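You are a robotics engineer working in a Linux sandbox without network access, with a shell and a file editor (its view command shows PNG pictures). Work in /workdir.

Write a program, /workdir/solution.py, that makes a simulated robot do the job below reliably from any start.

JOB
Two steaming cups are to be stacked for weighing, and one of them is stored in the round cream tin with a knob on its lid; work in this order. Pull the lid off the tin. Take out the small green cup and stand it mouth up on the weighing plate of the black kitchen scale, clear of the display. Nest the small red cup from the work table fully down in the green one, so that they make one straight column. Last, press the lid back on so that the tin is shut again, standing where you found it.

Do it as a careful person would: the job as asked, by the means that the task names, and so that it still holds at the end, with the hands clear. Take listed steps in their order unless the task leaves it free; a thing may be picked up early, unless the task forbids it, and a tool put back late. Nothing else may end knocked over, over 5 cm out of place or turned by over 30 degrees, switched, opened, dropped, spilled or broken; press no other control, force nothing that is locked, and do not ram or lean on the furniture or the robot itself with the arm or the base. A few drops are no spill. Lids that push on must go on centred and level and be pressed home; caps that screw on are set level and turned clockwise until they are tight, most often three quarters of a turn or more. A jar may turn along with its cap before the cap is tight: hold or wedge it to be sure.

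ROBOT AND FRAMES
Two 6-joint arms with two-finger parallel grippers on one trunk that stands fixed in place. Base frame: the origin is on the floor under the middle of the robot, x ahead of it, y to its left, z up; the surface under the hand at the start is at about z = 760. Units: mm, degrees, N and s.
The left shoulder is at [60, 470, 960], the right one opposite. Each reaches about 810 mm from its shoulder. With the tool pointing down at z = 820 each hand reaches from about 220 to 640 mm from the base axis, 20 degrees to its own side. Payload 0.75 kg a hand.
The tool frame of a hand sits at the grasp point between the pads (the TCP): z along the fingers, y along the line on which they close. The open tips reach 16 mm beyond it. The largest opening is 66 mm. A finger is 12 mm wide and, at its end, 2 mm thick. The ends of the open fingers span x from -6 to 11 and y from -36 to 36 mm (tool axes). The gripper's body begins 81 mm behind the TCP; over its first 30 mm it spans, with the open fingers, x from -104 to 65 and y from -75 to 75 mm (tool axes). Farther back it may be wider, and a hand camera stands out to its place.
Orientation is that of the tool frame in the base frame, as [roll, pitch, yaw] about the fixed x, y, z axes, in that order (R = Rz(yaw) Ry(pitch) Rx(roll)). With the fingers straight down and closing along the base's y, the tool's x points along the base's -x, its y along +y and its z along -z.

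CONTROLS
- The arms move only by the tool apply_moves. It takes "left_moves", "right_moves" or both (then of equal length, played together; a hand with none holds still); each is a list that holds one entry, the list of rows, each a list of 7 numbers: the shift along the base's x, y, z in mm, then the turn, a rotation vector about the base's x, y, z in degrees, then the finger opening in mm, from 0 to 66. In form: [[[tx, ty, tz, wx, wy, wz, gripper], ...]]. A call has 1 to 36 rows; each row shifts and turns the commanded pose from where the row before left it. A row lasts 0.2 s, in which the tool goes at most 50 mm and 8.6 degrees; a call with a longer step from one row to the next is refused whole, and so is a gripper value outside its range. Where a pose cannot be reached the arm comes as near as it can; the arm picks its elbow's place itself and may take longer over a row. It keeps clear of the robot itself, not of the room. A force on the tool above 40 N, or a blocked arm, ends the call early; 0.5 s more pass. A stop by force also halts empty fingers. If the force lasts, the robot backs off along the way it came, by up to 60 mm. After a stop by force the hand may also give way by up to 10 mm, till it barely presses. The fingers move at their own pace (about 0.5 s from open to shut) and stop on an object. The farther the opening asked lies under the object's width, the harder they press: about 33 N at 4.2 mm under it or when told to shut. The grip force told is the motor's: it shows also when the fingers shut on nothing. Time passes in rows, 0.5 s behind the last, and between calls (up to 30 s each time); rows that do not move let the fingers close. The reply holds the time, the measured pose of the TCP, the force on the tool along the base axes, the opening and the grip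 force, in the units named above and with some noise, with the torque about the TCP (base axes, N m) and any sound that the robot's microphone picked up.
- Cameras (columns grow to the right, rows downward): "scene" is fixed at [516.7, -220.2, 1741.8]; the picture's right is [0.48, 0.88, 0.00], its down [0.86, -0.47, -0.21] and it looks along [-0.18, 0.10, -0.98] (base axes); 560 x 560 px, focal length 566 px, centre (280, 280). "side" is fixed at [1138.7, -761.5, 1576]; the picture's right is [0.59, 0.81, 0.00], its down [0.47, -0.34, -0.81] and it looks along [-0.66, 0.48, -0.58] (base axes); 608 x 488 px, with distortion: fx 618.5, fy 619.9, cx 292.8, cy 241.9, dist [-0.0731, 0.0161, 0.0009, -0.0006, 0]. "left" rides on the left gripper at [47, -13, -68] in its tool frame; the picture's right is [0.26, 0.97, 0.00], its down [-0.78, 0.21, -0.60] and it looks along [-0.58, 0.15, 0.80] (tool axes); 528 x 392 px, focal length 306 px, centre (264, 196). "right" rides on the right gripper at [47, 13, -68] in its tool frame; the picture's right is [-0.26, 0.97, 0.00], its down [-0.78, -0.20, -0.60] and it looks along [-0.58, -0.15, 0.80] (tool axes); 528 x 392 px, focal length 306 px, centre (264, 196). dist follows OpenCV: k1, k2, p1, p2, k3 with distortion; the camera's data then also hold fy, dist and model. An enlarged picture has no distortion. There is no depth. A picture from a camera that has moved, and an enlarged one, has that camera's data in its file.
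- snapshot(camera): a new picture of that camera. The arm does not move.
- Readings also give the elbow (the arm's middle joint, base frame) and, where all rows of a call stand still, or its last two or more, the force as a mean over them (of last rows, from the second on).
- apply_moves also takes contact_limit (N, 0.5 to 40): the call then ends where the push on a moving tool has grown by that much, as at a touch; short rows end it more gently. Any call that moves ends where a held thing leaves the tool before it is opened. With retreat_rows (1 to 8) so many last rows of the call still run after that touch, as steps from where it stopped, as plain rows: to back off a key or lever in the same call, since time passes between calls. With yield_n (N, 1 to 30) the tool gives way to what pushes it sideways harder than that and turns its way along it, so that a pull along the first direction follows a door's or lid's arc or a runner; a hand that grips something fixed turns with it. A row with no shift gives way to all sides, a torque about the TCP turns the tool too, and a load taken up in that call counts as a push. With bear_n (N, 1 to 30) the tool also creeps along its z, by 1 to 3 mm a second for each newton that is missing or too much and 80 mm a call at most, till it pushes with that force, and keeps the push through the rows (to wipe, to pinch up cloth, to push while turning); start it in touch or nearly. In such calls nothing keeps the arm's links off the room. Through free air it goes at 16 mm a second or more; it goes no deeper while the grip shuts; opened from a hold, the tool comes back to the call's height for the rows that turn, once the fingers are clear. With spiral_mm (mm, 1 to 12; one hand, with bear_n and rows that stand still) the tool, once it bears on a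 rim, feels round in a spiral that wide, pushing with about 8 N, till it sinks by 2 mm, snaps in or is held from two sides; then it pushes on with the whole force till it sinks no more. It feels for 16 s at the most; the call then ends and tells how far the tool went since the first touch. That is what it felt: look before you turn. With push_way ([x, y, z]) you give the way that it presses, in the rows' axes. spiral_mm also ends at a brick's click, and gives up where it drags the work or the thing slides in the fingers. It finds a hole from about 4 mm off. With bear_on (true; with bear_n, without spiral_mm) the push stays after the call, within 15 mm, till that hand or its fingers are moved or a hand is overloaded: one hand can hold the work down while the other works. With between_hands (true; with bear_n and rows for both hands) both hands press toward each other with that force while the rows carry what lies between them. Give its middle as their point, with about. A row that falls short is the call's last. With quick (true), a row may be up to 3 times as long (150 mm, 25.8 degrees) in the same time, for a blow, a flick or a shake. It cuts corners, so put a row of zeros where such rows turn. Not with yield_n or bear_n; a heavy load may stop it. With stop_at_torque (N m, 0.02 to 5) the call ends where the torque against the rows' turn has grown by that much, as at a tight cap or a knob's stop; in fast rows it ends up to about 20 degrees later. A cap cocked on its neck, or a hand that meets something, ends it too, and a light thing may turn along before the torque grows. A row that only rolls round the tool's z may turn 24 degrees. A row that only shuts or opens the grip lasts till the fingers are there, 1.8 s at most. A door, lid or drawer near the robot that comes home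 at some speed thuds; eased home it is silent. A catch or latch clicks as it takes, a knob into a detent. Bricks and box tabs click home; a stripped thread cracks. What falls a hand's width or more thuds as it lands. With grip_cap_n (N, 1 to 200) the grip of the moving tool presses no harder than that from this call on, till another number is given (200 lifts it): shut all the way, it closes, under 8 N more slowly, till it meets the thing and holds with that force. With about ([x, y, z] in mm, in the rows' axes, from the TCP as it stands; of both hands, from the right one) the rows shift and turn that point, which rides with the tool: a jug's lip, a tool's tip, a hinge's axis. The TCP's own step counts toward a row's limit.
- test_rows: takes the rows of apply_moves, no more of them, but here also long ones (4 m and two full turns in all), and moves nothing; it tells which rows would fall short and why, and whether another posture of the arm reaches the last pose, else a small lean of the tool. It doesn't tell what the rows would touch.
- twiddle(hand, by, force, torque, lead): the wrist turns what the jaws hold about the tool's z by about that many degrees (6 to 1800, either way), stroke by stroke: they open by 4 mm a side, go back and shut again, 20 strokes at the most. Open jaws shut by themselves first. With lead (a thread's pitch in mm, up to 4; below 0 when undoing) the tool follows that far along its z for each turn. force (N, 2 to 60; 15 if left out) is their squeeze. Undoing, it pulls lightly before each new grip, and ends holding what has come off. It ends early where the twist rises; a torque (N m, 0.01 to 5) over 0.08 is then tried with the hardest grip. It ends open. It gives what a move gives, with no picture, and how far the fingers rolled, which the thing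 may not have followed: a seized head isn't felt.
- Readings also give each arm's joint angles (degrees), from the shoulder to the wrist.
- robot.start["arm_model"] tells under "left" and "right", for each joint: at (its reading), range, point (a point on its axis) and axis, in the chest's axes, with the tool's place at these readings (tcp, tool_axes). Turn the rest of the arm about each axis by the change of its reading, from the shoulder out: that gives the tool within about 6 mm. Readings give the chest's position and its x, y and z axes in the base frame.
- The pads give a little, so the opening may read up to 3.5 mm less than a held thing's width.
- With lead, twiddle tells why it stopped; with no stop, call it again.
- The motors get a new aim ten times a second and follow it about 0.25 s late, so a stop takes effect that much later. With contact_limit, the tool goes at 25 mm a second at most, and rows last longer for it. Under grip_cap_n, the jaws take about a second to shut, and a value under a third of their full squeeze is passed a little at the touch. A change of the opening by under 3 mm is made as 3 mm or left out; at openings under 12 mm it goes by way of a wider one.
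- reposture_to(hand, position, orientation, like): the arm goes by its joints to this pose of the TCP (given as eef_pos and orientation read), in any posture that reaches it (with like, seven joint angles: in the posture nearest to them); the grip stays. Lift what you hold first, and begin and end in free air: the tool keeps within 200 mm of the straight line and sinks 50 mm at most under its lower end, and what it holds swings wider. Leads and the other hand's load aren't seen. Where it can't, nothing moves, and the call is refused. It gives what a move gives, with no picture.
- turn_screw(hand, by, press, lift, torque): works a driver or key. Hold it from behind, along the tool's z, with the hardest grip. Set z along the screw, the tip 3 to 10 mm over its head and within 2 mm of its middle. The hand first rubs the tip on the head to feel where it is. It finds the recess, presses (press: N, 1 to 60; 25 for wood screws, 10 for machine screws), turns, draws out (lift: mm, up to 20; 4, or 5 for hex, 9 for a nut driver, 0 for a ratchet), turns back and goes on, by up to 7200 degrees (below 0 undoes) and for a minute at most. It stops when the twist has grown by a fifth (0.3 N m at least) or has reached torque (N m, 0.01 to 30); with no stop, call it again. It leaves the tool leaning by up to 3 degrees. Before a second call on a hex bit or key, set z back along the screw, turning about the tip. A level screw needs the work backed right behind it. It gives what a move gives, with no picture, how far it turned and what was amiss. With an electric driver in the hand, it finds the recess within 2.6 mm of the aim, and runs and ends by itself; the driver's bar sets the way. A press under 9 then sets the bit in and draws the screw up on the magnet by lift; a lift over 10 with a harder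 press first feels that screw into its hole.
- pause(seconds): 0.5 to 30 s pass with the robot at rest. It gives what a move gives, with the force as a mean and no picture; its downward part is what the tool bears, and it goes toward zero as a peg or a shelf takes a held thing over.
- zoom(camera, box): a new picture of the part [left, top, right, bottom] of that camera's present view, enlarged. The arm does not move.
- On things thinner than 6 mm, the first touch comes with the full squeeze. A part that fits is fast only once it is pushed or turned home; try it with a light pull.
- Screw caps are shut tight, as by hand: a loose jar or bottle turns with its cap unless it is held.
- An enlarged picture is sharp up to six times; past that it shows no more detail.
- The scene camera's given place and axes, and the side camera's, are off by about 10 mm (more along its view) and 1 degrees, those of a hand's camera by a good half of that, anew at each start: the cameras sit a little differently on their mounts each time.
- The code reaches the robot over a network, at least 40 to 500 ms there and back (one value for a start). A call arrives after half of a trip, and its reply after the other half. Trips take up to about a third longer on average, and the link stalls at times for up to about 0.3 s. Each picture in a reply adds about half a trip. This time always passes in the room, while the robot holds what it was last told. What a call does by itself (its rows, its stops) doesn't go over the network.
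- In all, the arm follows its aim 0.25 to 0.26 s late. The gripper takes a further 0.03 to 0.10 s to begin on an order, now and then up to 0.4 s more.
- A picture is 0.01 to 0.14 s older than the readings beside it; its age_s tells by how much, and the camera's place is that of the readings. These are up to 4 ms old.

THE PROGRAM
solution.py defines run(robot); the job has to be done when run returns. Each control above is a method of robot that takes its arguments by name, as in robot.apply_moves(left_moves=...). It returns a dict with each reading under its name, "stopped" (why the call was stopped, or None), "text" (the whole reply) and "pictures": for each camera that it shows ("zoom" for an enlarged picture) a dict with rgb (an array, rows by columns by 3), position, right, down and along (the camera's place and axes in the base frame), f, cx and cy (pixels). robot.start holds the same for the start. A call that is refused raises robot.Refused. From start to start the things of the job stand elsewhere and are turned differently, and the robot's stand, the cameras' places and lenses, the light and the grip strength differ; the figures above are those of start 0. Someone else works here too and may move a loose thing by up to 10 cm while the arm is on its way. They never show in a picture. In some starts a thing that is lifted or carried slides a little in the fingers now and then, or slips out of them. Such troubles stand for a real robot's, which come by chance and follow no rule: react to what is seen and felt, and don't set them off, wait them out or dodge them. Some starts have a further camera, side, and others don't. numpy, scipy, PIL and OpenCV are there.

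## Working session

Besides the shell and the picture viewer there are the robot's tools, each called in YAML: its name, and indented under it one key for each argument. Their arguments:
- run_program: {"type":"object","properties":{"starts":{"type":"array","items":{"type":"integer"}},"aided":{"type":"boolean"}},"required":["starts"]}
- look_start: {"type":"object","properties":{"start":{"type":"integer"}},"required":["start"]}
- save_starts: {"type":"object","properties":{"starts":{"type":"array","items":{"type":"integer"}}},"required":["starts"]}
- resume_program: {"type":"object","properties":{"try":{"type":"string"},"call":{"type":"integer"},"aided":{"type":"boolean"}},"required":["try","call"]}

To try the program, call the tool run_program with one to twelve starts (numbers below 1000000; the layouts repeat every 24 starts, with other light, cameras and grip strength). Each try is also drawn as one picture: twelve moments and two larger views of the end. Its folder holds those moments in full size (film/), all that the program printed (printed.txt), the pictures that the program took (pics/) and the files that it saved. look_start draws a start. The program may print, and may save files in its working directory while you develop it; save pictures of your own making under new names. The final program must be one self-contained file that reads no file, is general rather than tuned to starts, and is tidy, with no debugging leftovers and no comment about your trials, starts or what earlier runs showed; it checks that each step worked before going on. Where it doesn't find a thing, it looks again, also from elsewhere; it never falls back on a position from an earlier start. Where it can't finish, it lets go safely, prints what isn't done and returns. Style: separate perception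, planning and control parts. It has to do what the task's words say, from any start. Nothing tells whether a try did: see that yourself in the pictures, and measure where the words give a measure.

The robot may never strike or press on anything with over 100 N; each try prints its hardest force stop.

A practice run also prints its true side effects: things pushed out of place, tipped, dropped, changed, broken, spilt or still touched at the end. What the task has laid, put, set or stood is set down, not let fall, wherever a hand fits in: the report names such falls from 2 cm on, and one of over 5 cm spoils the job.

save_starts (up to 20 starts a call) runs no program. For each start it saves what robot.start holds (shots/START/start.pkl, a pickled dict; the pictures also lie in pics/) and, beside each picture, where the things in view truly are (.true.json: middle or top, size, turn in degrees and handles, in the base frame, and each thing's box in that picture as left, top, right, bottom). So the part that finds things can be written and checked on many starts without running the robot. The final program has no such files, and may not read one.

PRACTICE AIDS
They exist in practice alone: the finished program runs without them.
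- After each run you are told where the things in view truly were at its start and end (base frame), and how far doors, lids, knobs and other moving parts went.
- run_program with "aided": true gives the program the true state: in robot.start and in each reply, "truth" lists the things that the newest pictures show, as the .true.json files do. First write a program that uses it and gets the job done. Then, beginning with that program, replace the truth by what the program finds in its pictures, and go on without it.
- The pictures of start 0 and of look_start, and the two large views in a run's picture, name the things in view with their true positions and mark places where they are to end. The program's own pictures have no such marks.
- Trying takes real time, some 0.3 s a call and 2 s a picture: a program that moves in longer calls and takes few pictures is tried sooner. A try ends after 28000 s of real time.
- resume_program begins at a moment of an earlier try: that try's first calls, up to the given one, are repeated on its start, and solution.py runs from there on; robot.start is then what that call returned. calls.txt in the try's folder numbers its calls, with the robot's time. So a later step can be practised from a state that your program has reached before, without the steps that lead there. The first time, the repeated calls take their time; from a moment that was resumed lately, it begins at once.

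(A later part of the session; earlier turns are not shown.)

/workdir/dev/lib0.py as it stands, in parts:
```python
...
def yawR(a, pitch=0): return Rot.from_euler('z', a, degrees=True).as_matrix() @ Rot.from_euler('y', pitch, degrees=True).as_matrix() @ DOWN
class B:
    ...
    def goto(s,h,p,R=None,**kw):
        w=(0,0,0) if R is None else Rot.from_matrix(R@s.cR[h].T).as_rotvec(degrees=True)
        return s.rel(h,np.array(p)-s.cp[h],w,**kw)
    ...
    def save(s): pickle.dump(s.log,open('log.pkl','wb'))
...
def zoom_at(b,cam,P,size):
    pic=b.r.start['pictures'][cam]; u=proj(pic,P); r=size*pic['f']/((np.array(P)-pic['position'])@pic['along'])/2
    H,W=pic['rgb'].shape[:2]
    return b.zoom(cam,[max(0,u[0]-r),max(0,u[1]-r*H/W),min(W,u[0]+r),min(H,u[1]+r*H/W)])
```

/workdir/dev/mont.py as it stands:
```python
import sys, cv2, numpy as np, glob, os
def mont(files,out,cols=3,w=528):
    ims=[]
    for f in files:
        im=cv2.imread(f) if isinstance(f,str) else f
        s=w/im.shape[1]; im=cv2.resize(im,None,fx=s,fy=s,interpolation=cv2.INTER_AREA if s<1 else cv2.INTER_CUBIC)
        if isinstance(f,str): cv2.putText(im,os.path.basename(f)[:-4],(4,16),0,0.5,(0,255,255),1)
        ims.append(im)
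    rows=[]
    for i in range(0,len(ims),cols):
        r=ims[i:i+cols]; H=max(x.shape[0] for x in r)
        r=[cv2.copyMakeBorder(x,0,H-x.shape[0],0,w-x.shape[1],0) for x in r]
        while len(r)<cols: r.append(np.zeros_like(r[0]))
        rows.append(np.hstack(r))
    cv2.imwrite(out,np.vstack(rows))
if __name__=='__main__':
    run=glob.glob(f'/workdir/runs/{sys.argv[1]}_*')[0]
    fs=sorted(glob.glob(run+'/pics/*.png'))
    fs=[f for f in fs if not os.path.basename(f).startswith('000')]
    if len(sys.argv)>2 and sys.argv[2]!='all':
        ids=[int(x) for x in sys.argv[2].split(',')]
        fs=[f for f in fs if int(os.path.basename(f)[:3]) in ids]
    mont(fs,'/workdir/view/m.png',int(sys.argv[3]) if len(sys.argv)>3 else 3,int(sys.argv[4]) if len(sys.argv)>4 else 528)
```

run_program:
  starts: [0]
  aided: true

```text
start 0: the program ran to its end; ended at 23 s after 23 calls; force stops 0; side effects: tub/cap is still touched; picture: runs/005_start0/film.png
truly, at the start (base frame, mm): sample tin middle [526.0, -360.0, 800.0], turned -90.0 degrees; kitchen scale pan top [544.0, -160.0, 778.0], turned -90.0 degrees; steaming cup middle [403.0, 39.0, 775.0], turned -106.0 degrees; lid middle [526.0, -360.0, 848.0], turned -90.0 degrees; raw noodle nest middle [317.0, 255.0, 769.0]; kitchen scale tare button middle [440.0, -215.0, 779.0], slid to -0.0 (shut 0.0, open 2.0); kitchen scale middle [526.0, -160.0, 769.0], turned -90.0 degrees; noodle press plunger middle [439.0, 328.0, 800.0], turned -127.0 degrees; noodle press barrel middle [405.0, 355.0, 799.0], turned -127.0 degrees; raw noodle nest middle [257.0, 313.0, 769.0]; bamboo tray middle [376.0, 349.0, 765.0], turned -57.0 degrees; mesh steaming mat middle [355.0, 356.0, 767.0],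 its own corners [[271.0, 507.0, 774.0], [219.0, 244.0, 774.0], [489.0, 262.0, 765.0], [493.0, 494.0, 773.0]], 100% lying open; die cap middle [370.0, 382.0, 797.0], turned -127.0 degrees; raw noodle nest middle [351.0, 377.0, 768.0]
truly, at the end (base frame, mm): sample tin middle [519.0, -362.0, 800.0], turned -90.0 degrees; steaming cup middle [519.0, -362.0, 779.0], turned -90.0 degrees; kitchen scale pan top [544.0, -160.0, 778.0], turned -90.0 degrees; steaming cup middle [403.0, 39.0, 775.0], turned -106.0 degrees; lid middle [520.0, -362.0, 878.0], turned -91.0 degrees; kitchen scale tare button middle [440.0, -215.0, 779.0], slid to -0.0 (shut 0.0, open 2.0); kitchen scale middle [526.0, -160.0, 769.0], turned -90.0 degrees; raw noodle nest middle [317.0, 255.0, 769.0]; noodle press plunger middle [439.0, 328.0, 800.0], turned -127.0 degrees; noodle press barrel middle [405.0, 355.0, 799.0], turned -127.0 degrees; raw noodle nest middle [257.0, 313.0, 769.0]; die cap middle [370.0, 382.0, 797.0], turned -127.0 degrees; bamboo tray middle [376.0, 349.0, 765.0], turned -57.0 degrees; mesh steaming mat middle [355.0, 356.0, 767.0], its own corners [[271.0, 507.0, 774.0], [219.0, 244.0, 774.0], [489.0, 262.0, 765.0], [493.0, 494.0, 773.0]], 100% lying open; raw noodle nest middle [351.0, 377.0, 768.0]; raw noodle nest middle [273.0, 414.0, 769.0]
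truly, parts that move: kitchen scale tare button slides from 0 (shut) to 2 (open) mm: -0 at the start, -0 to -0 on the way, -0 at the end
left away t=2.6 left [352.6, 167.5, 985.0] err [-0.6 -2.5 -4.1] [178.7, -1.0, 180.0] F [13.2, -14.5, 2.1] T [0.27, 0.23, 0.07] w 65.9 0.0 stop None []
above t=5.4 right [519.8, -360.4, 922.4] err [-6.2 -0.4 -2.6] [-179.8, -0.4, -179.9] F [-18.5, -3.1, -1.6] T [-0.01, 0.09, -0.03] w 49.9 0.0 stop None []
lower t=8.1 right [525.3, -359.7, 868.4] err [-0.7  0.3  8.4] [180.0, 0.5, -179.9] F [7.7, 2.5, 17.9] T [-0.43, 0.64, -0.1] w 50.2 0.4 stop None []
close t=10.2 right [527.4, -360.6, 868.4] err [ 1.4 -0.6  8.4] [-180.0, 1.1, -179.7] F [3.0, 3.1, 11.7] T [-0.76, 0.49, 0.01] w 18.6 31.2 stop None []
   TRUTH [('sample tin', [527.0, -360.0, 800.0], 0), ('steaming cup', [403.0, 39.0, 775.0], 0), ('lid', [527.0, -360.0, 848.0], 0)]
up t=12.5 right [526.8, -360.5, 868.6] err [ 0.8 -0.5  2.6] [179.9, 0.9, -179.5] F [-4.3, -0.4, 3.7] T [-0.27, -0.53, 0.13] w 18.6 30.1 stop None []
   TRUTH [('sample tin', [527.0, -360.0, 800.0], 0), ('steaming cup', [403.0, 39.0, 775.0], 0), ('lid', [527.0, -360.0, 848.0], 0)]
up t=14.3 right [523.5, -360.6, 868.9] err [-2.5 -0.6 -3.1] [180.0, -0.1, -179.5] F [-12.2, -2.2, -2.2] T [0.02, -0.52, 0.1] w 18.6 30.8 stop None []
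   TRUTH [('sample tin', [524.0, -361.0, 800.0], 0), ('steaming cup', [403.0, 39.0, 775.0], 0), ('lid', [523.0, -361.0, 848.0], 1)]
up t=16.2 right [522.8, -361.0, 870.4] err [-3.2 -1.  -7.6] [-179.9, -0.6, -179.6] F [-11.3, -2.5, -2.7] T [0.0, -0.47, 0.09] w 18.6 30.9 stop None []
   TRUTH [('sample tin', [523.0, -361.0, 800.0], 0), ('steaming cup', [403.0, 39.0, 775.0], 0), ('lid', [523.0, -361.0, 850.0], 1)]
up t=18.0 right [521.5, -361.1, 872.4] err [ -4.5  -1.1 -11.6] [-179.8, -1.1, -179.6] F [-9.6, -3.2, -5.0] T [0.06, -0.37, 0.06] w 18.6 30.7 stop None []
   TRUTH [('sample tin', [522.0, -361.0, 800.0], 0), ('steaming cup', [403.0, 39.0, 775.0], 0), ('lid', [521.0, -361.0, 852.0], 1)]
up t=19.9 right [520.4, -361.8, 874.7] err [ -5.6  -1.8 -15.3] [-179.6, -1.7, -179.7] F [-6.6, -2.1, -6.7] T [0.06, -0.37, 0.02] w 18.6 30.5 stop None []
   TRUTH [('sample tin', [520.0, -362.0, 800.0], 0), ('steaming cup', [403.0, 39.0, 775.0], 0), ('lid', [520.0, -362.0, 854.0], 2)]
up t=22.1 right [520.3, -361.5, 898.2] err [ -5.7  -1.5 -21.8] [-179.5, -2.6, -179.7] F [-0.9, -0.6, -8.8] T [0.02, -0.36, 0.04] w 18.6 30.8 stop None []
   TRUTH [('sample tin', [519.0, -362.0, 800.0], 0), ('steaming cup', [403.0, 39.0, 775.0], 0), ('lid', [519.0, -362.0, 878.0], 3)]
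```

```bash
cd /workdir; ls runs/005_start0/pics | grep png | tr '\n' ' '; python3 - <<'E'
import sys; sys.path.insert(0,'dev')
from mont import *
fs=sorted(f for f in glob.glob('runs/005_start0/pics/*.png') if ('zoom' in f or 'right' in f) and '000' not in os.path.basename(f))
mont(fs,'view/m.png',3,528)
import pickle
L=pickle.load(open('runs/005_start0/log.pkl','rb'))
print([t for t in L[-1][1]['truth'] if 'cup' in t['name'] or t['name'] in('lid','sample tin')])
E
```

```text
000_left.png 000_right.png 000_scene.png 000_side.png 001_zoom.png 002_zoom.png 007_right.png 009_right.png 011_zoom.png 013_scene.png 015_scene.png 017_scene.png 019_scene.png 021_scene.png 022_zoom.png 024_right.png 025_zoom.png [{'name': 'sample tin', 'centre': [519.0, -362.0, 800.0], 'size': [126.0, 126.0, 80.0], 'yaw': -90.0, 'tilt': 0, 'foot_top_z': [760.0, 840.0]}, {'name': 'steaming cup', 'centre': [519.0, -362.0, 779.0], 'size': [61.0, 61.0, 29.0], 'yaw': -90.0, 'tilt': 0, 'foot_top_z': [764.0, 793.0]}, {'name': 'steaming cup', 'centre': [403.0, 39.0, 775.0], 'size': [61.0, 61.0, 29.0], 'yaw': -106.0, 'tilt': 0, 'foot_top_z': [760.0, 789.0]}, {'name': 'lid', 'centre': [520.0, -362.0, 878.0], 'size': [132.0, 132.0, 44.0], 'yaw': -91.0, 'tilt': 3, 'foot_top_z': [853.0, 903.0], 'handles': [[520.0, -361.0, 896.0]]}]
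```

View /workdir/view/m.png

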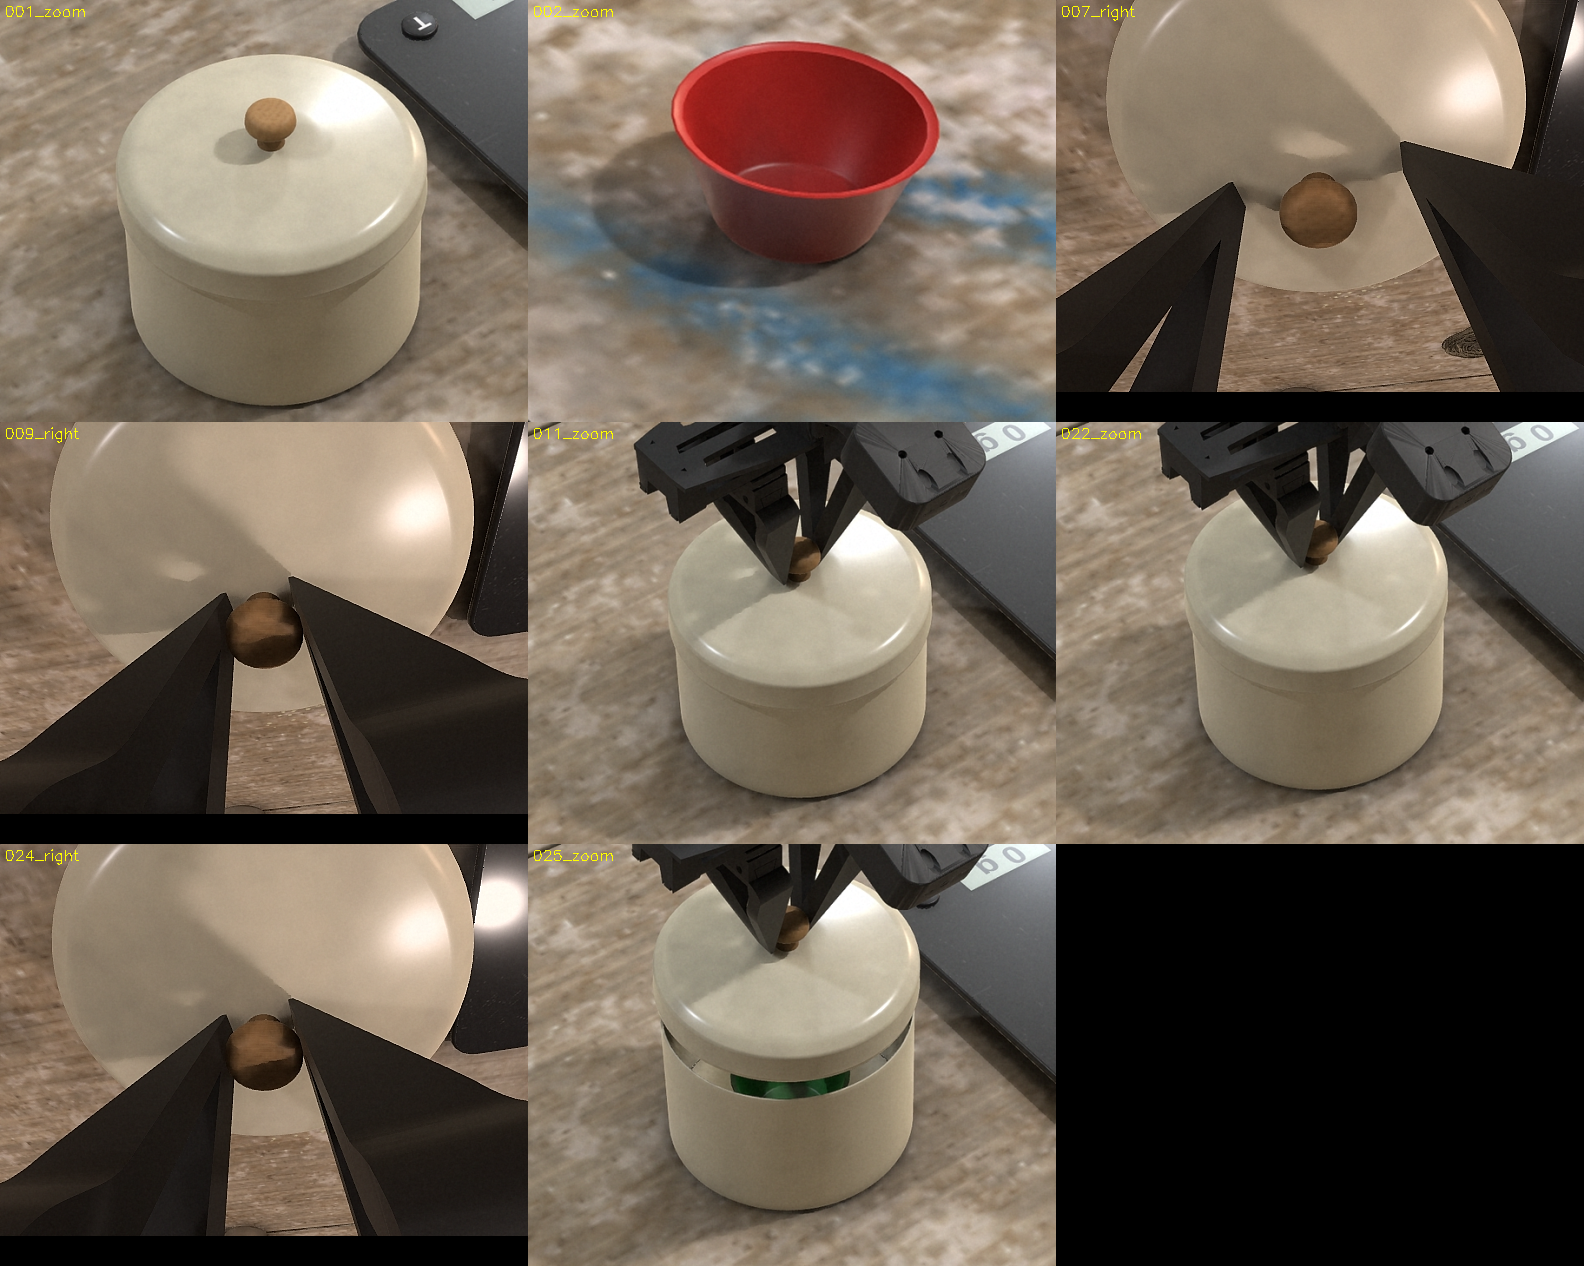

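```bash
cd /workdir; cat > dev/e2.py <<'E'
def run(robot):
    b=B(robot); rng=np.random.default_rng(0); rec=[]
    def mv(h,p,R,**kw):
        r=b.goto(h,p,R,still=3,tag='m',**kw); rec.append((h,b.cp[h].copy(),b.cR[h].copy(),r))
    for h,sg in (('right',-1),('left',1)):
        for c,pitch in (((400,330*sg,930),0),((450,100*sg,930),0),((480,20*sg,940),-25)):
            c=np.array(c,float); az=np.degrees(np.arctan2(c[1]-470*sg,c[0]-60))
            R=yawR(az,pitch)
            if h=='right' and pitch==0 and c[1]==-330: mv('left',[330,350,1080],yawR(0))
            mv(h,c,R)
            for i in range(14):
                s=[15,15,4][i%3]
                mv(h,c+rng.normal(0,s,3).clip(-25,25),Rot.from_rotvec(rng.normal(0,s/8,3),degrees=True).as_matrix()@R)
        mv(h,[330,400*sg,1080],yawR(0))
    # gripper seen from the other hand
    mv('right',[400,-120,950],yawR(90))
    zoom_at(b,'side',[400,-120,990],260)
    mv('right',[400,-120,950],yawR(0))
    zoom_at(b,'side',[400,-120,990],260)
    sp=robot.start['pictures']['side']['position']; a=np.degrees(np.arctan2(sp[1]+120,sp[0]-400)); el=np.degrees(np.arctan2(sp[2]-1000,np.hypot(sp[1]+120,sp[0]-400)))
    print(a,el)
    mv('right',[400,-120,950],yawR(a,-el))
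    zoom_at(b,'side',[400,-120,950]-b.R('right')[:,2]*45,260)
    mv('right',[400,-120,950],yawR(a,-el)@Rot.from_euler('z',-90,degrees=True).as_matrix())
    zoom_at(b,'side',[400,-120,950]-b.R('right')[:,2]*45,260)
    pickle.dump((robot.start['arm_model'],rec),open('rec.pkl','wb'))
    b.save()
E
cat dev/lib0.py dev/e2.py > solution.py
```

```text
(no output)
```

run_program:
  starts: [0]
  aided: true

```text
start 0: the program ran to its end; ended at 180 s after 101 calls; force stops 0; side effects: none; picture: runs/006_start0/film.png
truly, at the start (base frame, mm): sample tin middle [526.0, -360.0, 800.0], turned -90.0 degrees; kitchen scale pan top [544.0, -160.0, 778.0], turned -90.0 degrees; steaming cup middle [403.0, 39.0, 775.0], turned -106.0 degrees; lid middle [526.0, -360.0, 848.0], turned -90.0 degrees; raw noodle nest middle [317.0, 255.0, 769.0]; kitchen scale tare button middle [440.0, -215.0, 779.0], slid to -0.0 (shut 0.0, open 2.0); kitchen scale middle [526.0, -160.0, 769.0], turned -90.0 degrees; noodle press plunger middle [439.0, 328.0, 800.0], turned -127.0 degrees; noodle press barrel middle [405.0, 355.0, 799.0], turned -127.0 degrees; raw noodle nest middle [257.0, 313.0, 769.0]; bamboo tray middle [376.0, 349.0, 765.0], turned -57.0 degrees; mesh steaming mat middle [355.0, 356.0, 767.0], its own corners [[271.0, 507.0, 774.0], [219.0, 244.0, 774.0], [489.0, 262.0, 765.0], [493.0, 494.0, 773.0]], 100% lying open; die cap middle [370.0, 382.0, 797.0], turned -127.0 degrees; raw noodle nest middle [351.0, 377.0, 768.0]
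truly, at the end (base frame, mm): sample tin middle [526.0, -360.0, 800.0], turned -90.0 degrees; kitchen scale pan top [544.0, -160.0, 778.0], turned -90.0 degrees; steaming cup middle [403.0, 39.0, 775.0], turned -106.0 degrees; kitchen scale tare button middle [440.0, -215.0, 779.0], slid to -0.0 (shut 0.0, open 2.0); kitchen scale middle [526.0, -160.0, 769.0], turned -90.0 degrees; lid middle [526.0, -360.0, 848.0], turned -90.0 degrees; die cap middle [370.0, 382.0, 797.0], turned -127.0 degrees; noodle press barrel middle [405.0, 355.0, 799.0], turned -127.0 degrees; raw noodle nest middle [351.0, 377.0, 768.0]; mesh steaming mat middle [355.0, 356.0, 767.0], its own corners [[271.0, 507.0, 774.0], [219.0, 244.0, 774.0], [489.0, 262.0, 765.0], [493.0, 494.0, 773.0]], 100% lying open; raw noodle nest middle [273.0, 414.0, 769.0]; raw noodle nest middle [340.0, 472.0, 770.0]; noodle press plunger middle [439.0, 328.0, 800.0], turned -127.0 degrees; bamboo tray middle [376.0, 349.0, 765.0], turned -57.0 degrees; raw noodle nest middle [257.0, 313.0, 769.0]; raw noodle nest middle [432.0, 471.0, 770.0]
truly, parts that move: kitchen scale tare button slides from 0 (shut) to 2 (open) mm: -0 at the start, -0 to -0 on the way, -0 at the end
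3  4.6  5. ] [-179.7, 24.6, 133.2] F [-8.4, 8.3, 1.9] T [0.27, 0.34, -0.01] w 65.9 0.0 stop None []
m t=143.1 left [478.3, 16.8, 956.4] err [-0.7  4.9  5.2] [-179.4, 22.7, 136.5] F [-17.0, 19.6, -5.4] T [-0.36, -0.21, -0.08] w 65.9 0.0 stop None []
m t=144.9 left [494.4, 41.4, 917.2] err [ -1.8   2.1 -14.7] [-177.9, 22.2, 133.3] F [17.5, -17.1, 0.8] T [0.27, 0.15, -0.02] w 65.9 0.1 stop None []
m t=146.5 left [479.2, 26.3, 921.4] err [ -2.    4.6 -22. ] [-178.8, 22.5, 132.5] F [8.3, -8.4, -4.8] T [0.14, 0.28, -0.04] w 65.9 0.1 stop None []
m t=148.1 left [465.9, 40.4, 922.6] err [ -0.7   2.8 -16.1] [178.8, 23.3, 128.7] F [18.0, -17.7, 0.2] T [0.22, 0.38, 0.04] w 65.9 0.1 stop None []
m t=149.7 left [463.9, 40.5, 937.3] err [ -0.4   3.3 -18.7] [179.7, 23.0, 132.1] F [10.3, -10.4, -4.5] T [0.09, 0.22, 0.01] w 65.9 0.0 stop None []
m t=151.5 left [478.1, 20.0, 936.1] err [-0.7  1.4  6.1] [-178.6, 25.3, 133.9] F [-15.5, 15.0, -2.3] T [-0.19, -0.33, 0.01] w 65.9 0.0 stop None []
m t=153.3 left [480.8, 41.3, 916.8] err [ -1.6   0.3 -17.3] [175.8, 28.1, 131.4] F [16.8, -18.1, -1.7] T [0.28, 0.37, 0.01] w 65.9 0.0 stop None []
m t=154.9 left [486.1, 46.1, 938.1] err [-2.1  1.1  5.4] [-179.8, 25.6, 130.5] F [-16.5, 14.0, -3.2] T [-0.18, -0.31, 0.07] w 65.9 0.0 stop None []
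m t=156.5 left [477.2, 19.8, 950.4] err [0.1 1.2 5. ] [-179.1, 25.3, 133.1] F [-16.0, 17.2, -3.9] T [-0.31, -0.2, -0.05] w 65.9 0.1 stop None []
m t=158.1 left [481.0, 11.5, 961.8] err [-2.3  1.6  4.7] [-176.6, 27.3, 135.1] F [-15.4, 15.7, -1.9] T [0.37, 0.12, -0.02] w 65.9 0.1 stop None []
m t=159.7 left [462.8, 26.7, 940.7] err [  2.9   1.3 -18.7] [178.2, 24.2, 130.4] F [18.7, -18.8, 0.8] T [0.23, 0.4, -0.02] w 65.9 0.0 stop None []
m t=163.5 left [333.6, 400.8, 1085.6] err [3.6 0.8 5.6] [-179.3, -0.6, -180.0] F [8.4, -3.4, 1.2] T [-0.03, -0.37, 0.06] w 65.9 0.1 stop None []
m t=167.5 right [400.4, -122.9, 944.7] err [ 0.4 -2.9 -5.3] [179.1, 0.2, -90.2] F [-13.7, -14.9, -4.2] T [0.16, -0.35, -0.03] w 65.9 0.1 stop None []
m t=171.9 right [400.3, -122.2, 944.5] err [ 0.3 -2.2 -5.5] [-179.7, -0.3, -179.7] F [-2.0, -2.2, 0.6] T [0.04, 0.12, 0.02] w 65.9 0.1 stop None []
-40.97161997351658 30.48688595189792
m t=175.3 right [399.0, -122.5, 946.8] err [-1.  -2.5 -3.2] [-179.7, 30.9, 139.6] F [-5.2, -9.7, 0.6] T [0.25, 0.04, 0.11] w 65.9 0.0 stop None []
m t=179.8 right [398.7, -121.4, 944.4] err [-1.3 -1.4 -5.6] [-149.8, -0.4, -130.5] F [0.1, 0.1, 0.6] T [-0.06, -0.09, -0.04] w 65.9 0.1 stop None []
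```

```bash
cd /workdir; python3 dev/mont.py 006 all 2 700; cat > dev/kin.py <<'E'
import numpy as np
from scipy.spatial.transform import Rotation as Rot
class Kin:
    def __init__(s,m,chest=(0,0,960.)):
        idx=[i for i in range(7) if np.linalg.norm(m['axis'][i])>0.5]
        s.idx=idx; s.at=np.array(m['at'])[idx]; s.pt=np.array(m['point'])[idx]+chest
        s.ax=np.array(m['axis'])[idx]; s.ax/=np.linalg.norm(s.ax,axis=1)[:,None]
        s.tcp=np.array(m['tcp'])+chest; s.R=Rot.from_matrix(np.array(m['tool_axes']).T).as_matrix()
    def fk(s,q):
        R=np.eye(3); t=np.zeros(3); A=[];P=[]
        for a,p,d in zip(s.ax,s.pt,np.radians(q-s.at)):
            A.append(R@a); P.append(R@p+t)
            r=Rot.from_rotvec(a*d).as_matrix(); t=t+R@(p-r@p); R=R@r
        x=R@s.tcp+t; A=np.array(A)
        return x,R@s.R,np.vstack([np.cross(A,x-np.array(P)).T,A.T])
    def ik(s,p,R,q):
        q=np.array(q,float)
        for i in range(30):
            x,r,J=s.fk(q); e=np.r_[p-x,Rot.from_matrix(R@r.T).as_rotvec()]
            q+=np.degrees(np.clip(np.linalg.lstsq(J,e,rcond=None)[0],-.2,.2))
        return q
E
python3 - <<'E'
import sys; sys.path.insert(0,'dev')
from kin import *; import pickle
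np.set_printoptions(precision=2,suppress=True,linewidth=200)
m,rec=pickle.load(open('runs/006_start0/rec.pkl','rb'))
K={h:Kin(m[h]) for h in m}; prev={}
for h,cp,cR,r in rec[:50]:
    k=K[h]; q=np.array(r[h+'_joint angles'])[k.idx]; p=np.array(r[h+'_eef_pos']); R=Rot.from_euler('xyz',r[h+'_orientation'],degrees=True).as_matrix()
    qm=k.ik(p,R,q); qc=k.ik(cp,cR,q)
    J=k.fk(qm)[2].copy(); J[:3]/=1000
    tau=J.T@np.r_[r[h+'_mean force'],r[h+'_torque']]
    print(h[0],'fkerr %.1f'%np.linalg.norm(k.fk(q)[0]-p),'dq',(qm-prev.get(h,qm)).round(1),'lag',qc-qm,'tau',tau.round(1))
    prev[h]=qm
E
```

```text
l fkerr 0.2 dq [0. 0. 0. 0. 0. 0.] lag [ 0.2  -0.89  1.53 -0.61 -1.03 -0.04] tau [ 0.1 -0.1 -4.3  0.  -3.2  0.1]
r fkerr 0.3 dq [0. 0. 0. 0. 0. 0.] lag [ 0.33  0.64 -1.21 -0.22  0.17  0.14] tau [-0.4  1.3  5.1 -0.3  3.1  0. ]
r fkerr 0.2 dq [-0.   0.  -0.5 -0.   0.2 -0.9] lag [ 0.07 -0.53 -1.18 -0.42  0.61  0.18] tau [0.1 2.2 3.2 0.2 0.7 0.1]
r fkerr 0.2 dq [ 2.4  5.  -3.9 -2.7 -0.9  4. ] lag [ 0.17  0.44 -1.16 -0.37  0.47  0.35] tau [-0.2  1.1  4.7  0.1  2.9 -0. ]
r fkerr 0.1 dq [-1.3 -4.3  6.1  2.1 -0.9 -2.2] lag [-0.02 -1.3  -0.25 -0.06  0.24  0.29] tau [ 0.4 -0.2 -4.8  0.1 -2.8 -0. ]
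r fkerr 0.4 dq [-0.   0.7 -3.   2.7 -0.4 -1.7] lag [ 0.18  0.14 -0.72 -0.14 -0.07  0.23] tau [0.4 0.8 4.6 0.  2.8 0. ]
r fkerr 0.5 dq [-0.5  2.  -1.  -3.9  0.4  1.1] lag [ 0.23  0.24 -0.76 -0.46  0.41  0.72] tau [ 0.2  1.2  5.1  0.1  2.5 -0.1]
r fkerr 0.3 dq [-0.4 -2.   2.   2.3  1.  -1.2] lag [ 0.18 -1.48  0.07 -0.33  0.4   0.66] tau [ 0.3 -0.  -4.6  0.  -3.3 -0.1]
r fkerr 0.5 dq [-0.4 -4.2  2.7  1.4 -1.4 -3.3] lag [-0.12 -1.15 -0.16 -0.01  0.02 -0.09] tau [ 0.2 -0.2 -4.8  0.1 -2.7 -0. ]
r fkerr 0.7 dq [  0.6   8.2 -11.   -1.2   7.4   0.2] lag [ 0.21  0.53 -0.94 -0.42  0.41  0.48] tau [-0.3  1.   4.6 -0.   2.4  0. ]
r fkerr 0.4 dq [ 0.3 -1.9  4.8 -1.  -3.9  3.9] lag [ 0.24 -1.45  0.14 -0.49 -0.26  0.72] tau [-0.2 -0.1 -4.8 -0.  -2.9 -0. ]
r fkerr 0.4 dq [ 1.4 -6.3  7.3  0.4 -3.9  3. ] lag [ 0.12 -1.38 -0.06 -0.   -0.11  0.29] tau [-0.3 -0.1 -4.6 -0.3 -2.7 -0.1]
r fkerr 0.5 dq [-3.7 -0.1 -4.4 -0.5  7.1 -4. ] lag [ 0.01  0.04 -1.18 -0.44  0.45  0.06] tau [0.1 1.9 3.5 0.3 1.  0.1]
r fkerr 0.4 dq [ 2.3  4.4 -2.  -0.4 -3.   1.5] lag [ 0.44  0.5  -0.9  -0.44 -0.05  0.69] tau [-0.3  1.1  4.8 -0.   3.  -0. ]
r fkerr 0.4 dq [-1.4  0.1 -2.  -1.8  2.4 -2.4] lag [ 0.26 -1.02 -1.51 -0.5   0.88  0.55] tau [ 0.2  2.9  2.3  0.3 -0.2  0. ]
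r fkerr 0.5 dq [ 4.8  0.1  1.   1.1 -3.1  8.3] lag [ 0.36  0.5  -0.26 -0.12  0.25  0.56] tau [-0.2 -2.1 -2.3 -0.3 -0.2 -0.1]
r fkerr 0.2 dq [ 17.1  31.5 -48.6   1.6  17.8  -6.2] lag [ 0.2   0.8  -2.03 -0.2   1.13 -0.08] tau [-0.1  2.6  6.3 -0.1  4.4  0. ]
r fkerr 0.8 dq [ 2.  -1.7  4.6  0.6 -3.4 -1.2] lag [ 0.1  -1.97 -0.4  -0.03  0.06 -0.24] tau [-0.4 -1.3 -6.5 -0.1 -5.   0. ]
r fkerr 0.6 dq [  0.5   7.5 -14.   -1.2   8.3   1.4] lag [ 0.08  0.51 -1.51 -0.25  0.9   0.15] tau [-0.4  3.   6.4 -0.   4.9 -0. ]
r fkerr 0.4 dq [-2.3 -2.5  8.2  0.3 -4.1 -0.7] lag [-0.1  -2.06 -0.66 -0.21  0.38 -0.07] tau [ 0.4 -1.6 -6.8  0.1 -5.5  0. ]
r fkerr 0.5 dq [-0.1 -3.6  2.9 -2.1  0.5 -0.7] lag [-0.01 -1.95 -0.77 -0.4   0.63  0.15] tau [ 0.3 -0.8 -6.1  0.1 -5.   0. ]
r fkerr 0.5 dq [ 2.4 -0.3  4.4  2.3 -4.9  3.2] lag [-0.05 -2.06 -0.29 -0.02  0.21 -0.02] tau [-0.2 -1.5 -6.6 -0.2 -4.9 -0.1]
r fkerr 0.5 dq [-2.9  1.1 -8.1  0.5  5.5 -3. ] lag [-0.11  0.28 -1.08 -0.04  0.45 -0.18] tau [ 0.3  2.7  6.3 -0.   4.5  0. ]
r fkerr 0.6 dq [  1.3   6.3 -10.6  -2.1   5.6   2.9] lag [ 0.13  1.44 -3.26 -0.53  1.78  0.32] tau [-0.3  3.4  6.8  0.1  5.2  0. ]
r fkerr 0.3 dq [  2.   -7.4  18.9  -0.8 -10.9   0.7] lag [ 0.24 -1.48 -1.47 -0.43  0.7   0.28] tau [-0.1 -1.2 -6.3 -0.  -4.9 -0. ]
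r fkerr 0.6 dq [-2.5  2.2 -9.   3.1  4.9 -3.2] lag [-0.19  0.73 -2.12  0.06  1.03 -0.05] tau [ 0.2  2.6  6.3 -0.1  4.6  0. ]
r fkerr 0.5 dq [ 2.7 -0.5  3.5  0.2 -1.5  2.6] lag [ 0.03 -1.64 -1.4   0.08  0.99  0.04] tau [-0.3 -1.6 -6.7 -0.2 -5.2 -0.1]
r fkerr 0.7 dq [-3.2 -0.1  2.5 -1.7 -5.  -4.1] lag [ 0.   -0.34 -0.36 -0.49  0.25 -0.14] tau [ 0.3 -2.8 -3.8  0.2 -1.8  0. ]
r fkerr 0.7 dq [ 0.3 -0.  -2.9  0.5  4.6  2.6] lag [ 0.22 -0.08 -2.04  0.    1.19  0.37] tau [-0.2  3.3  5.  -0.2  2.8 -0.1]
r fkerr 0.5 dq [ 0.4  4.  -6.  -2.   4.9  0.4] lag [ 0.18  0.72 -1.8  -0.31  0.98  0.19] tau [-0.4  3.1  6.8  0.1  4.9 -0. ]
r fkerr 0.8 dq [ 0.  -4.1  2.7  2.2 -0.2  2. ] lag [-0.03 -2.41  0.35  0.13 -0.06  0.17] tau [ 0.2 -1.7 -6.7 -0.1 -5.6 -0. ]
r fkerr 0.7 dq [  3.   -0.2   5.3   0.2 -30.7  -2.9] lag [ 0.12 -1.23 -0.2  -0.17 -0.27 -0.05] tau [-0.5 -1.  -2.9 -0.  -1.9  0.1]
r fkerr 0.5 dq [ -1.2   8.2 -19.6   2.2  11.3  -2.4] lag [-0.1   0.01 -1.26 -0.22  0.75  0.23] tau [0.6 3.3 6.4 0.  5.3 0. ]
r fkerr 0.6 dq [  0.7  -7.5  25.8  -3.4 -21.3   2.2] lag [ 0.24 -2.51  0.06 -0.58 -0.12  0.7 ] tau [-0.5 -0.1 -5.6 -0.1 -4.1  0. ]
r fkerr 0.4 dq [ 0.2 -0.7 -3.8  1.4  8.5 -0.8] lag [ 0.19 -2.22 -1.3  -0.38  0.74  0.45] tau [-0.   4.7  3.1 -0.1  0.6 -0. ]
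r fkerr 0.5 dq [ 3.8 -0.  -4.1 -6.6  0.3  8.2] lag [ 0.13  0.35 -1.61 -0.33  1.05  0.27] tau [-0.2 -0.4  0.8  0.1  1.   0. ]
r fkerr 0.8 dq [-4.6 -0.   4.5  7.  -5.6 -7.7] lag [-0.12 -1.1  -1.05 -0.15  0.55  0.18] tau [ 0.3 -1.7 -4.8 -0.  -3.1 -0.1]
r fkerr 0.9 dq [ 1.4  0.  -1.  -0.7  4.9 -0.1] lag [ 0.29 -1.2  -1.3  -0.91  0.59  0.93] tau [-0.4  3.4  4.1 -0.   2.   0. ]
r fkerr 0.6 dq [-1.2  0.3 -4.5 -0.3  4.2 -3.5] lag [-0.09  0.18 -1.27 -0.36  0.61  0.11] tau [0.  2.6 6.6 0.2 4.6 0.1]
r fkerr 0.6 dq [ 2.1  3.2 -2.4  1.  -3.   4.1] lag [ 0.21  0.13 -1.31 -0.27  0.63  0.23] tau [-0.2  2.3  6.4 -0.2  4.7 -0. ]
r fkerr 0.1 dq [-1.3 -3.5  8.4  0.2 -2.9  0.3] lag [-0.13 -2.3  -0.51 -0.03  0.27  0.26] tau [ 0.3 -0.6 -6.1  0.  -4.6 -0. ]
r fkerr 1.1 dq [ 0.7 -0.  -1.1  2.1  0.8 -0. ] lag [ 0.02 -1.11 -0.83  0.05  0.3   0.06] tau [-0.4  3.3  4.2 -0.3  2.1 -0. ]
r fkerr 0.2 dq [-1.3 -0.1  0.6 -1.1  3.9 -4.8] lag [-0.12 -1.94 -0.43 -0.34  0.51  0.09] tau [ 0.2 -0.9 -5.5  0.1 -4.5  0. ]
r fkerr 0.4 dq [ 1.3 -0.8  2.6 -3.7 -5.6  5.9] lag [ 0.13 -2.17 -0.72 -0.4   0.5   0.42] tau [-0.3 -0.5 -5.9 -0.  -4.4  0. ]
r fkerr 0.6 dq [ -3.    4.6 -16.5   4.8  13.4  -4.4] lag [-0.04  0.36 -1.94 -0.04  1.31 -0.02] tau [ 0.6  2.8  6.3 -0.1  4.8 -0. ]
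r fkerr 0.5 dq [ 4.8  1.   0.8 -4.7 -3.3  5.3] lag [ 0.28  0.02 -0.34 -0.76  0.5   0.78] tau [-0.  -3.7 -3.1  0.1 -1.1  0. ]
r fkerr 0.3 dq [-34.8 -58.6  53.5   1.9  28.7  12.3] lag [-0.01 -0.9   0.33 -0.13  0.09 -0.02] tau [ 0.2  0.1 -3.7  0.2 -2.8  0. ]
l fkerr 0.4 dq [ -2.2  16.4   8.5   0.7 -25.7 -25.4] lag [ 0.78  1.32  0.96 -1.3  -1.9   1.38] tau [ 0.2 -1.8 -1.7  0.1  0.1  0. ]
l fkerr 0.4 dq [ 2.   2.1 -4.6 -2.2  2.   3.4] lag [ 0.8   1.54 -0.12 -1.24 -1.01  1.07] tau [-0.3  0.9  4.5  0.1  2.3  0. ]
l fkerr 0.2 dq [-4.6 -4.4 12.1  2.1 -7.6 -6.5] lag [ 0.24 -0.34  0.9  -1.02 -1.9   0.68] tau [ 0.4  0.3 -4.2  0.1 -2.5 -0. ]
```

View /workdir/view/m.png

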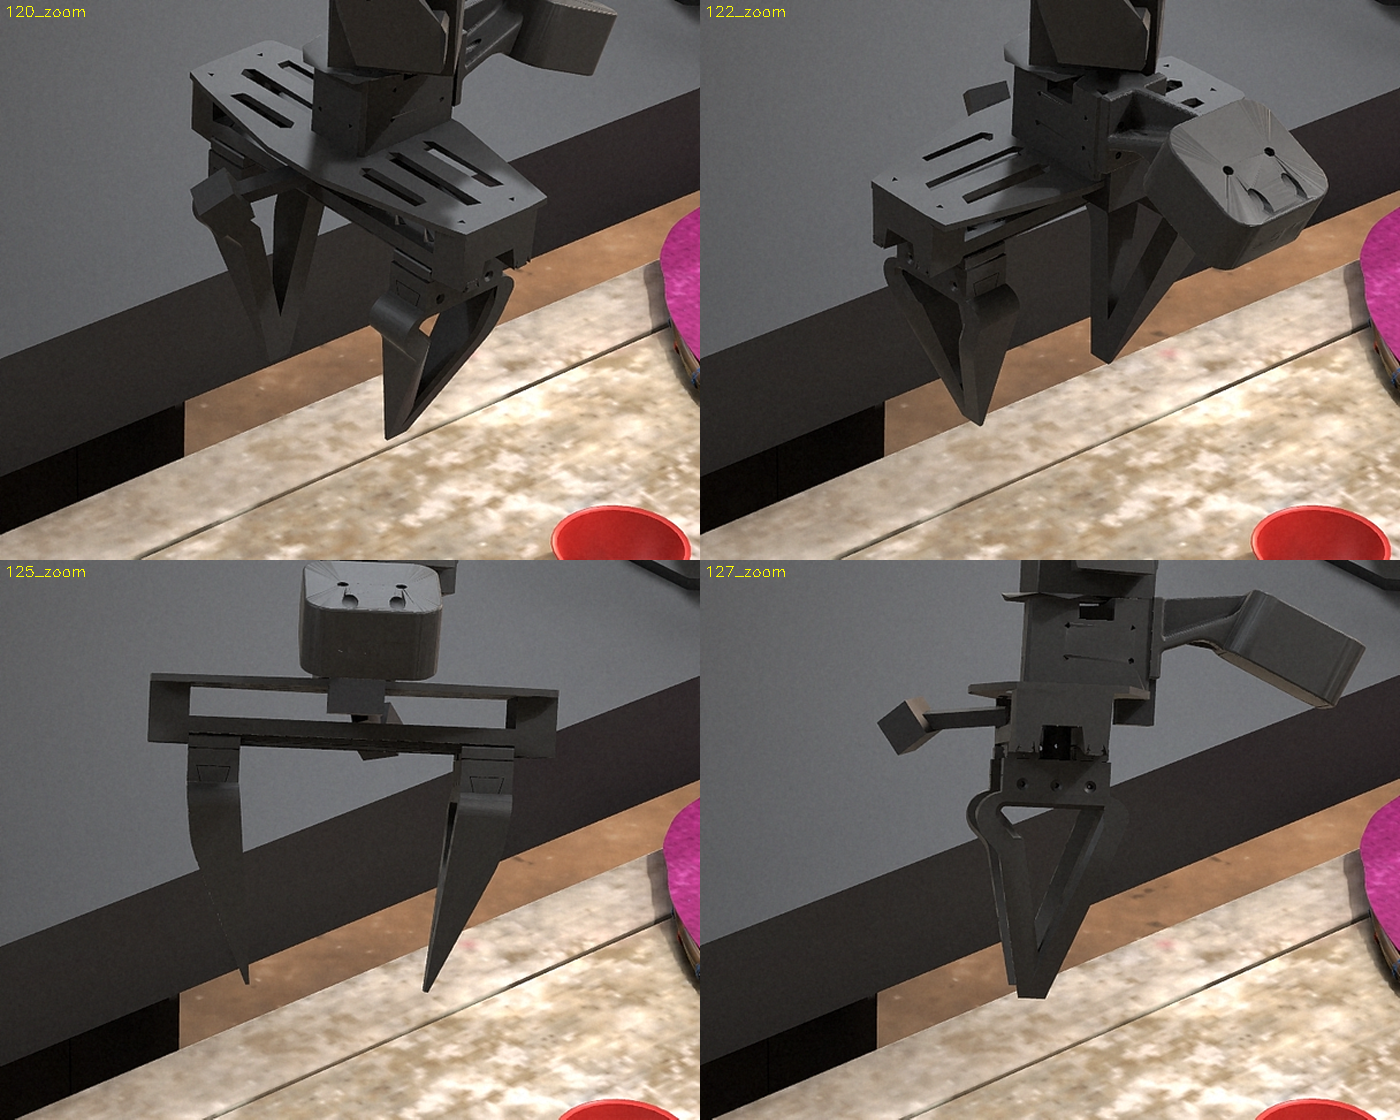

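```bash
cd /workdir; python3 - <<'E'
import pickle, numpy as np, cv2
from scipy.spatial.transform import Rotation as Rot
np.set_printoptions(precision=2,suppress=True,linewidth=200)
ims=[]
for s in range(24):
    d=pickle.load(open(f'shots/{s}/start.pkl','rb'))
    for h in ('right','left'):
        p=d['pictures'][h]; R=Rot.from_euler('xyz',d[h+'_orientation'],degrees=True).as_matrix()
        if h=='right' or s<3: print(s,h,R.T@(p['position']-d[h+'_eef_pos']),R.T@p['along'],R.T@p['right'],p['f'],p['cx'],p['cy'],p['rgb'].shape,p.get('dist'), 'scene dist', d['pictures']['scene'].get('dist'))
        if s<8:
            im=p['rgb'][:,:,::-1].copy()
            for x in (-6,6):
                for y in (-33,33):
                    P=R@[x,y,16]+d[h+'_eef_pos']-p['position']; z=P@p['along']
                    u=(p['cx']+p['f']*(P@p['right'])/z,p['cy']+p['f']*(P@p['down'])/z)
                    cv2.circle(im,(int(u[0]),int(u[1])),2,(0,0,255),-1)
            ims.append(im)
import sys; sys.path.insert(0,'dev')
from mont import mont
mont(ims[:12],'view/m.png',4,420)
E
```

```text
0 right [ 47.07  11.96 -67.92] [-0.58 -0.15  0.8 ] [-0.26  0.97  0.  ] 306.4 264.0 196.0 (392, 528, 3) None scene dist None
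0 left [ 46.98 -11.76 -68.72] [-0.58  0.15  0.8 ] [ 0.26  0.97 -0.  ] 306.4 264.0 196.0 (392, 528, 3) None scene dist None
1 right [ 47.12  12.12 -68.3 ] [-0.58 -0.15  0.8 ] [-0.26  0.97  0.  ] 306.4 264.0 196.0 (392, 528, 3) None scene dist None
1 left [ 47.18 -12.03 -68.57] [-0.58  0.15  0.8 ] [ 0.26  0.97 -0.  ] 306.4 264.0 196.0 (392, 528, 3) None scene dist None
2 right [ 46.63  11.99 -68.06] [-0.58 -0.15  0.8 ] [-0.26  0.97  0.  ] 306.4 264.0 196.0 (392, 528, 3) None scene dist None
2 left [ 47.2  -11.24 -69.05] [-0.58  0.15  0.8 ] [0.26 0.97 0.  ] 306.4 264.0 196.0 (392, 528, 3) None scene dist None
3 right [ 47.98  13.39 -68.11] [-0.58 -0.15  0.8 ] [-0.26  0.97  0.  ] 306.4 264.0 196.0 (392, 528, 3) None scene dist None
4 right [ 46.95  13.29 -68.19] [-0.58 -0.15  0.8 ] [-0.26  0.97  0.  ] 306.4 264.0 196.0 (392, 528, 3) None scene dist None
5 right [ 47.86  11.91 -68.25] [-0.58 -0.15  0.8 ] [-0.26  0.97  0.  ] 306.4 264.0 196.0 (392, 528, 3) None scene dist None
6 right [ 47.3   13.11 -68.21] [-0.58 -0.15  0.8 ] [-0.26  0.97  0.  ] 306.4 264.0 196.0 (392, 528, 3) None scene dist None
7 right [ 47.08  12.03 -68.06] [-0.58 -0.15  0.8 ] [-0.26  0.97  0.  ] 306.4 264.0 196.0 (392, 528, 3) None scene dist None
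8 right [ 48.27  12.05 -67.92] [-0.58 -0.15  0.8 ] [-0.26  0.97  0.  ] 306.4 264.0 196.0 (392, 528, 3) None scene dist None
9 right [ 48.12  12.56 -68.34] [-0.58 -0.15  0.8 ] [-0.26  0.97  0.  ] 306.4 264.0 196.0 (392, 528, 3) None scene dist None
10 right [ 48.17  12.64 -68.23] [-0.58 -0.15  0.8 ] [-0.26  0.97  0.  ] 306.4 264.0 196.0 (392, 528, 3) None scene dist None
11 right [ 46.73  12.59 -68.17] [-0.58 -0.15  0.8 ] [-0.26  0.97 -0.  ] 306.4 264.0 196.0 (392, 528, 3) None scene dist None
12 right [ 46.86  11.92 -68.34] [-0.58 -0.15  0.8 ] [-0.26  0.97  0.  ] 306.4 264.0 196.0 (392, 528, 3) None scene dist None
13 right [ 47.35  13.51 -68.16] [-0.58 -0.15  0.8 ] [-0.26  0.97  0.  ] 306.4 264.0 196.0 (392, 528, 3) None scene dist None
14 right [ 46.96  12.04 -68.32] [-0.58 -0.15  0.8 ] [-0.26  0.97 -0.  ] 306.4 264.0 196.0 (392, 528, 3) None scene dist None
15 right [ 47.2   12.   -68.39] [-0.58 -0.15  0.8 ] [-0.25  0.97 -0.  ] 306.4 264.0 196.0 (392, 528, 3) None scene dist None
16 right [ 46.47  12.78 -68.31] [-0.58 -0.15  0.8 ] [-0.26  0.97 -0.  ] 306.4 264.0 196.0 (392, 528, 3) None scene dist None
17 right [ 48.18  12.26 -68.41] [-0.58 -0.15  0.8 ] [-0.26  0.97 -0.  ] 306.4 264.0 196.0 (392, 528, 3) None scene dist None
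18 right [ 47.07  13.22 -68.16] [-0.58 -0.15  0.8 ] [-0.26  0.97  0.  ] 306.4 264.0 196.0 (392, 528, 3) None scene dist None
19 right [ 46.85  13.02 -68.24] [-0.58 -0.15  0.8 ] [-0.26  0.97  0.  ] 306.4 264.0 196.0 (392, 528, 3) None scene dist None
20 right [ 48.3   12.26 -68.02] [-0.58 -0.15  0.8 ] [-0.26  0.97  0.  ] 306.4 264.0 196.0 (392, 528, 3) None scene dist None
21 right [ 47.9   13.23 -68.08] [-0.58 -0.15  0.8 ] [-0.26  0.97  0.  ] 306.4 264.0 196.0 (392, 528, 3) None scene dist None
22 right [ 46.86  13.08 -68.38] [-0.58 -0.15  0.8 ] [-0.26  0.97 -0.  ] 306.4 264.0 196.0 (392, 528, 3) None scene dist None
23 right [ 47.35  13.17 -68.21] [-0.58 -0.15  0.8 ] [-0.26  0.97 -0.  ] 306.4 264.0 196.0 (392, 528, 3) None scene dist None
```

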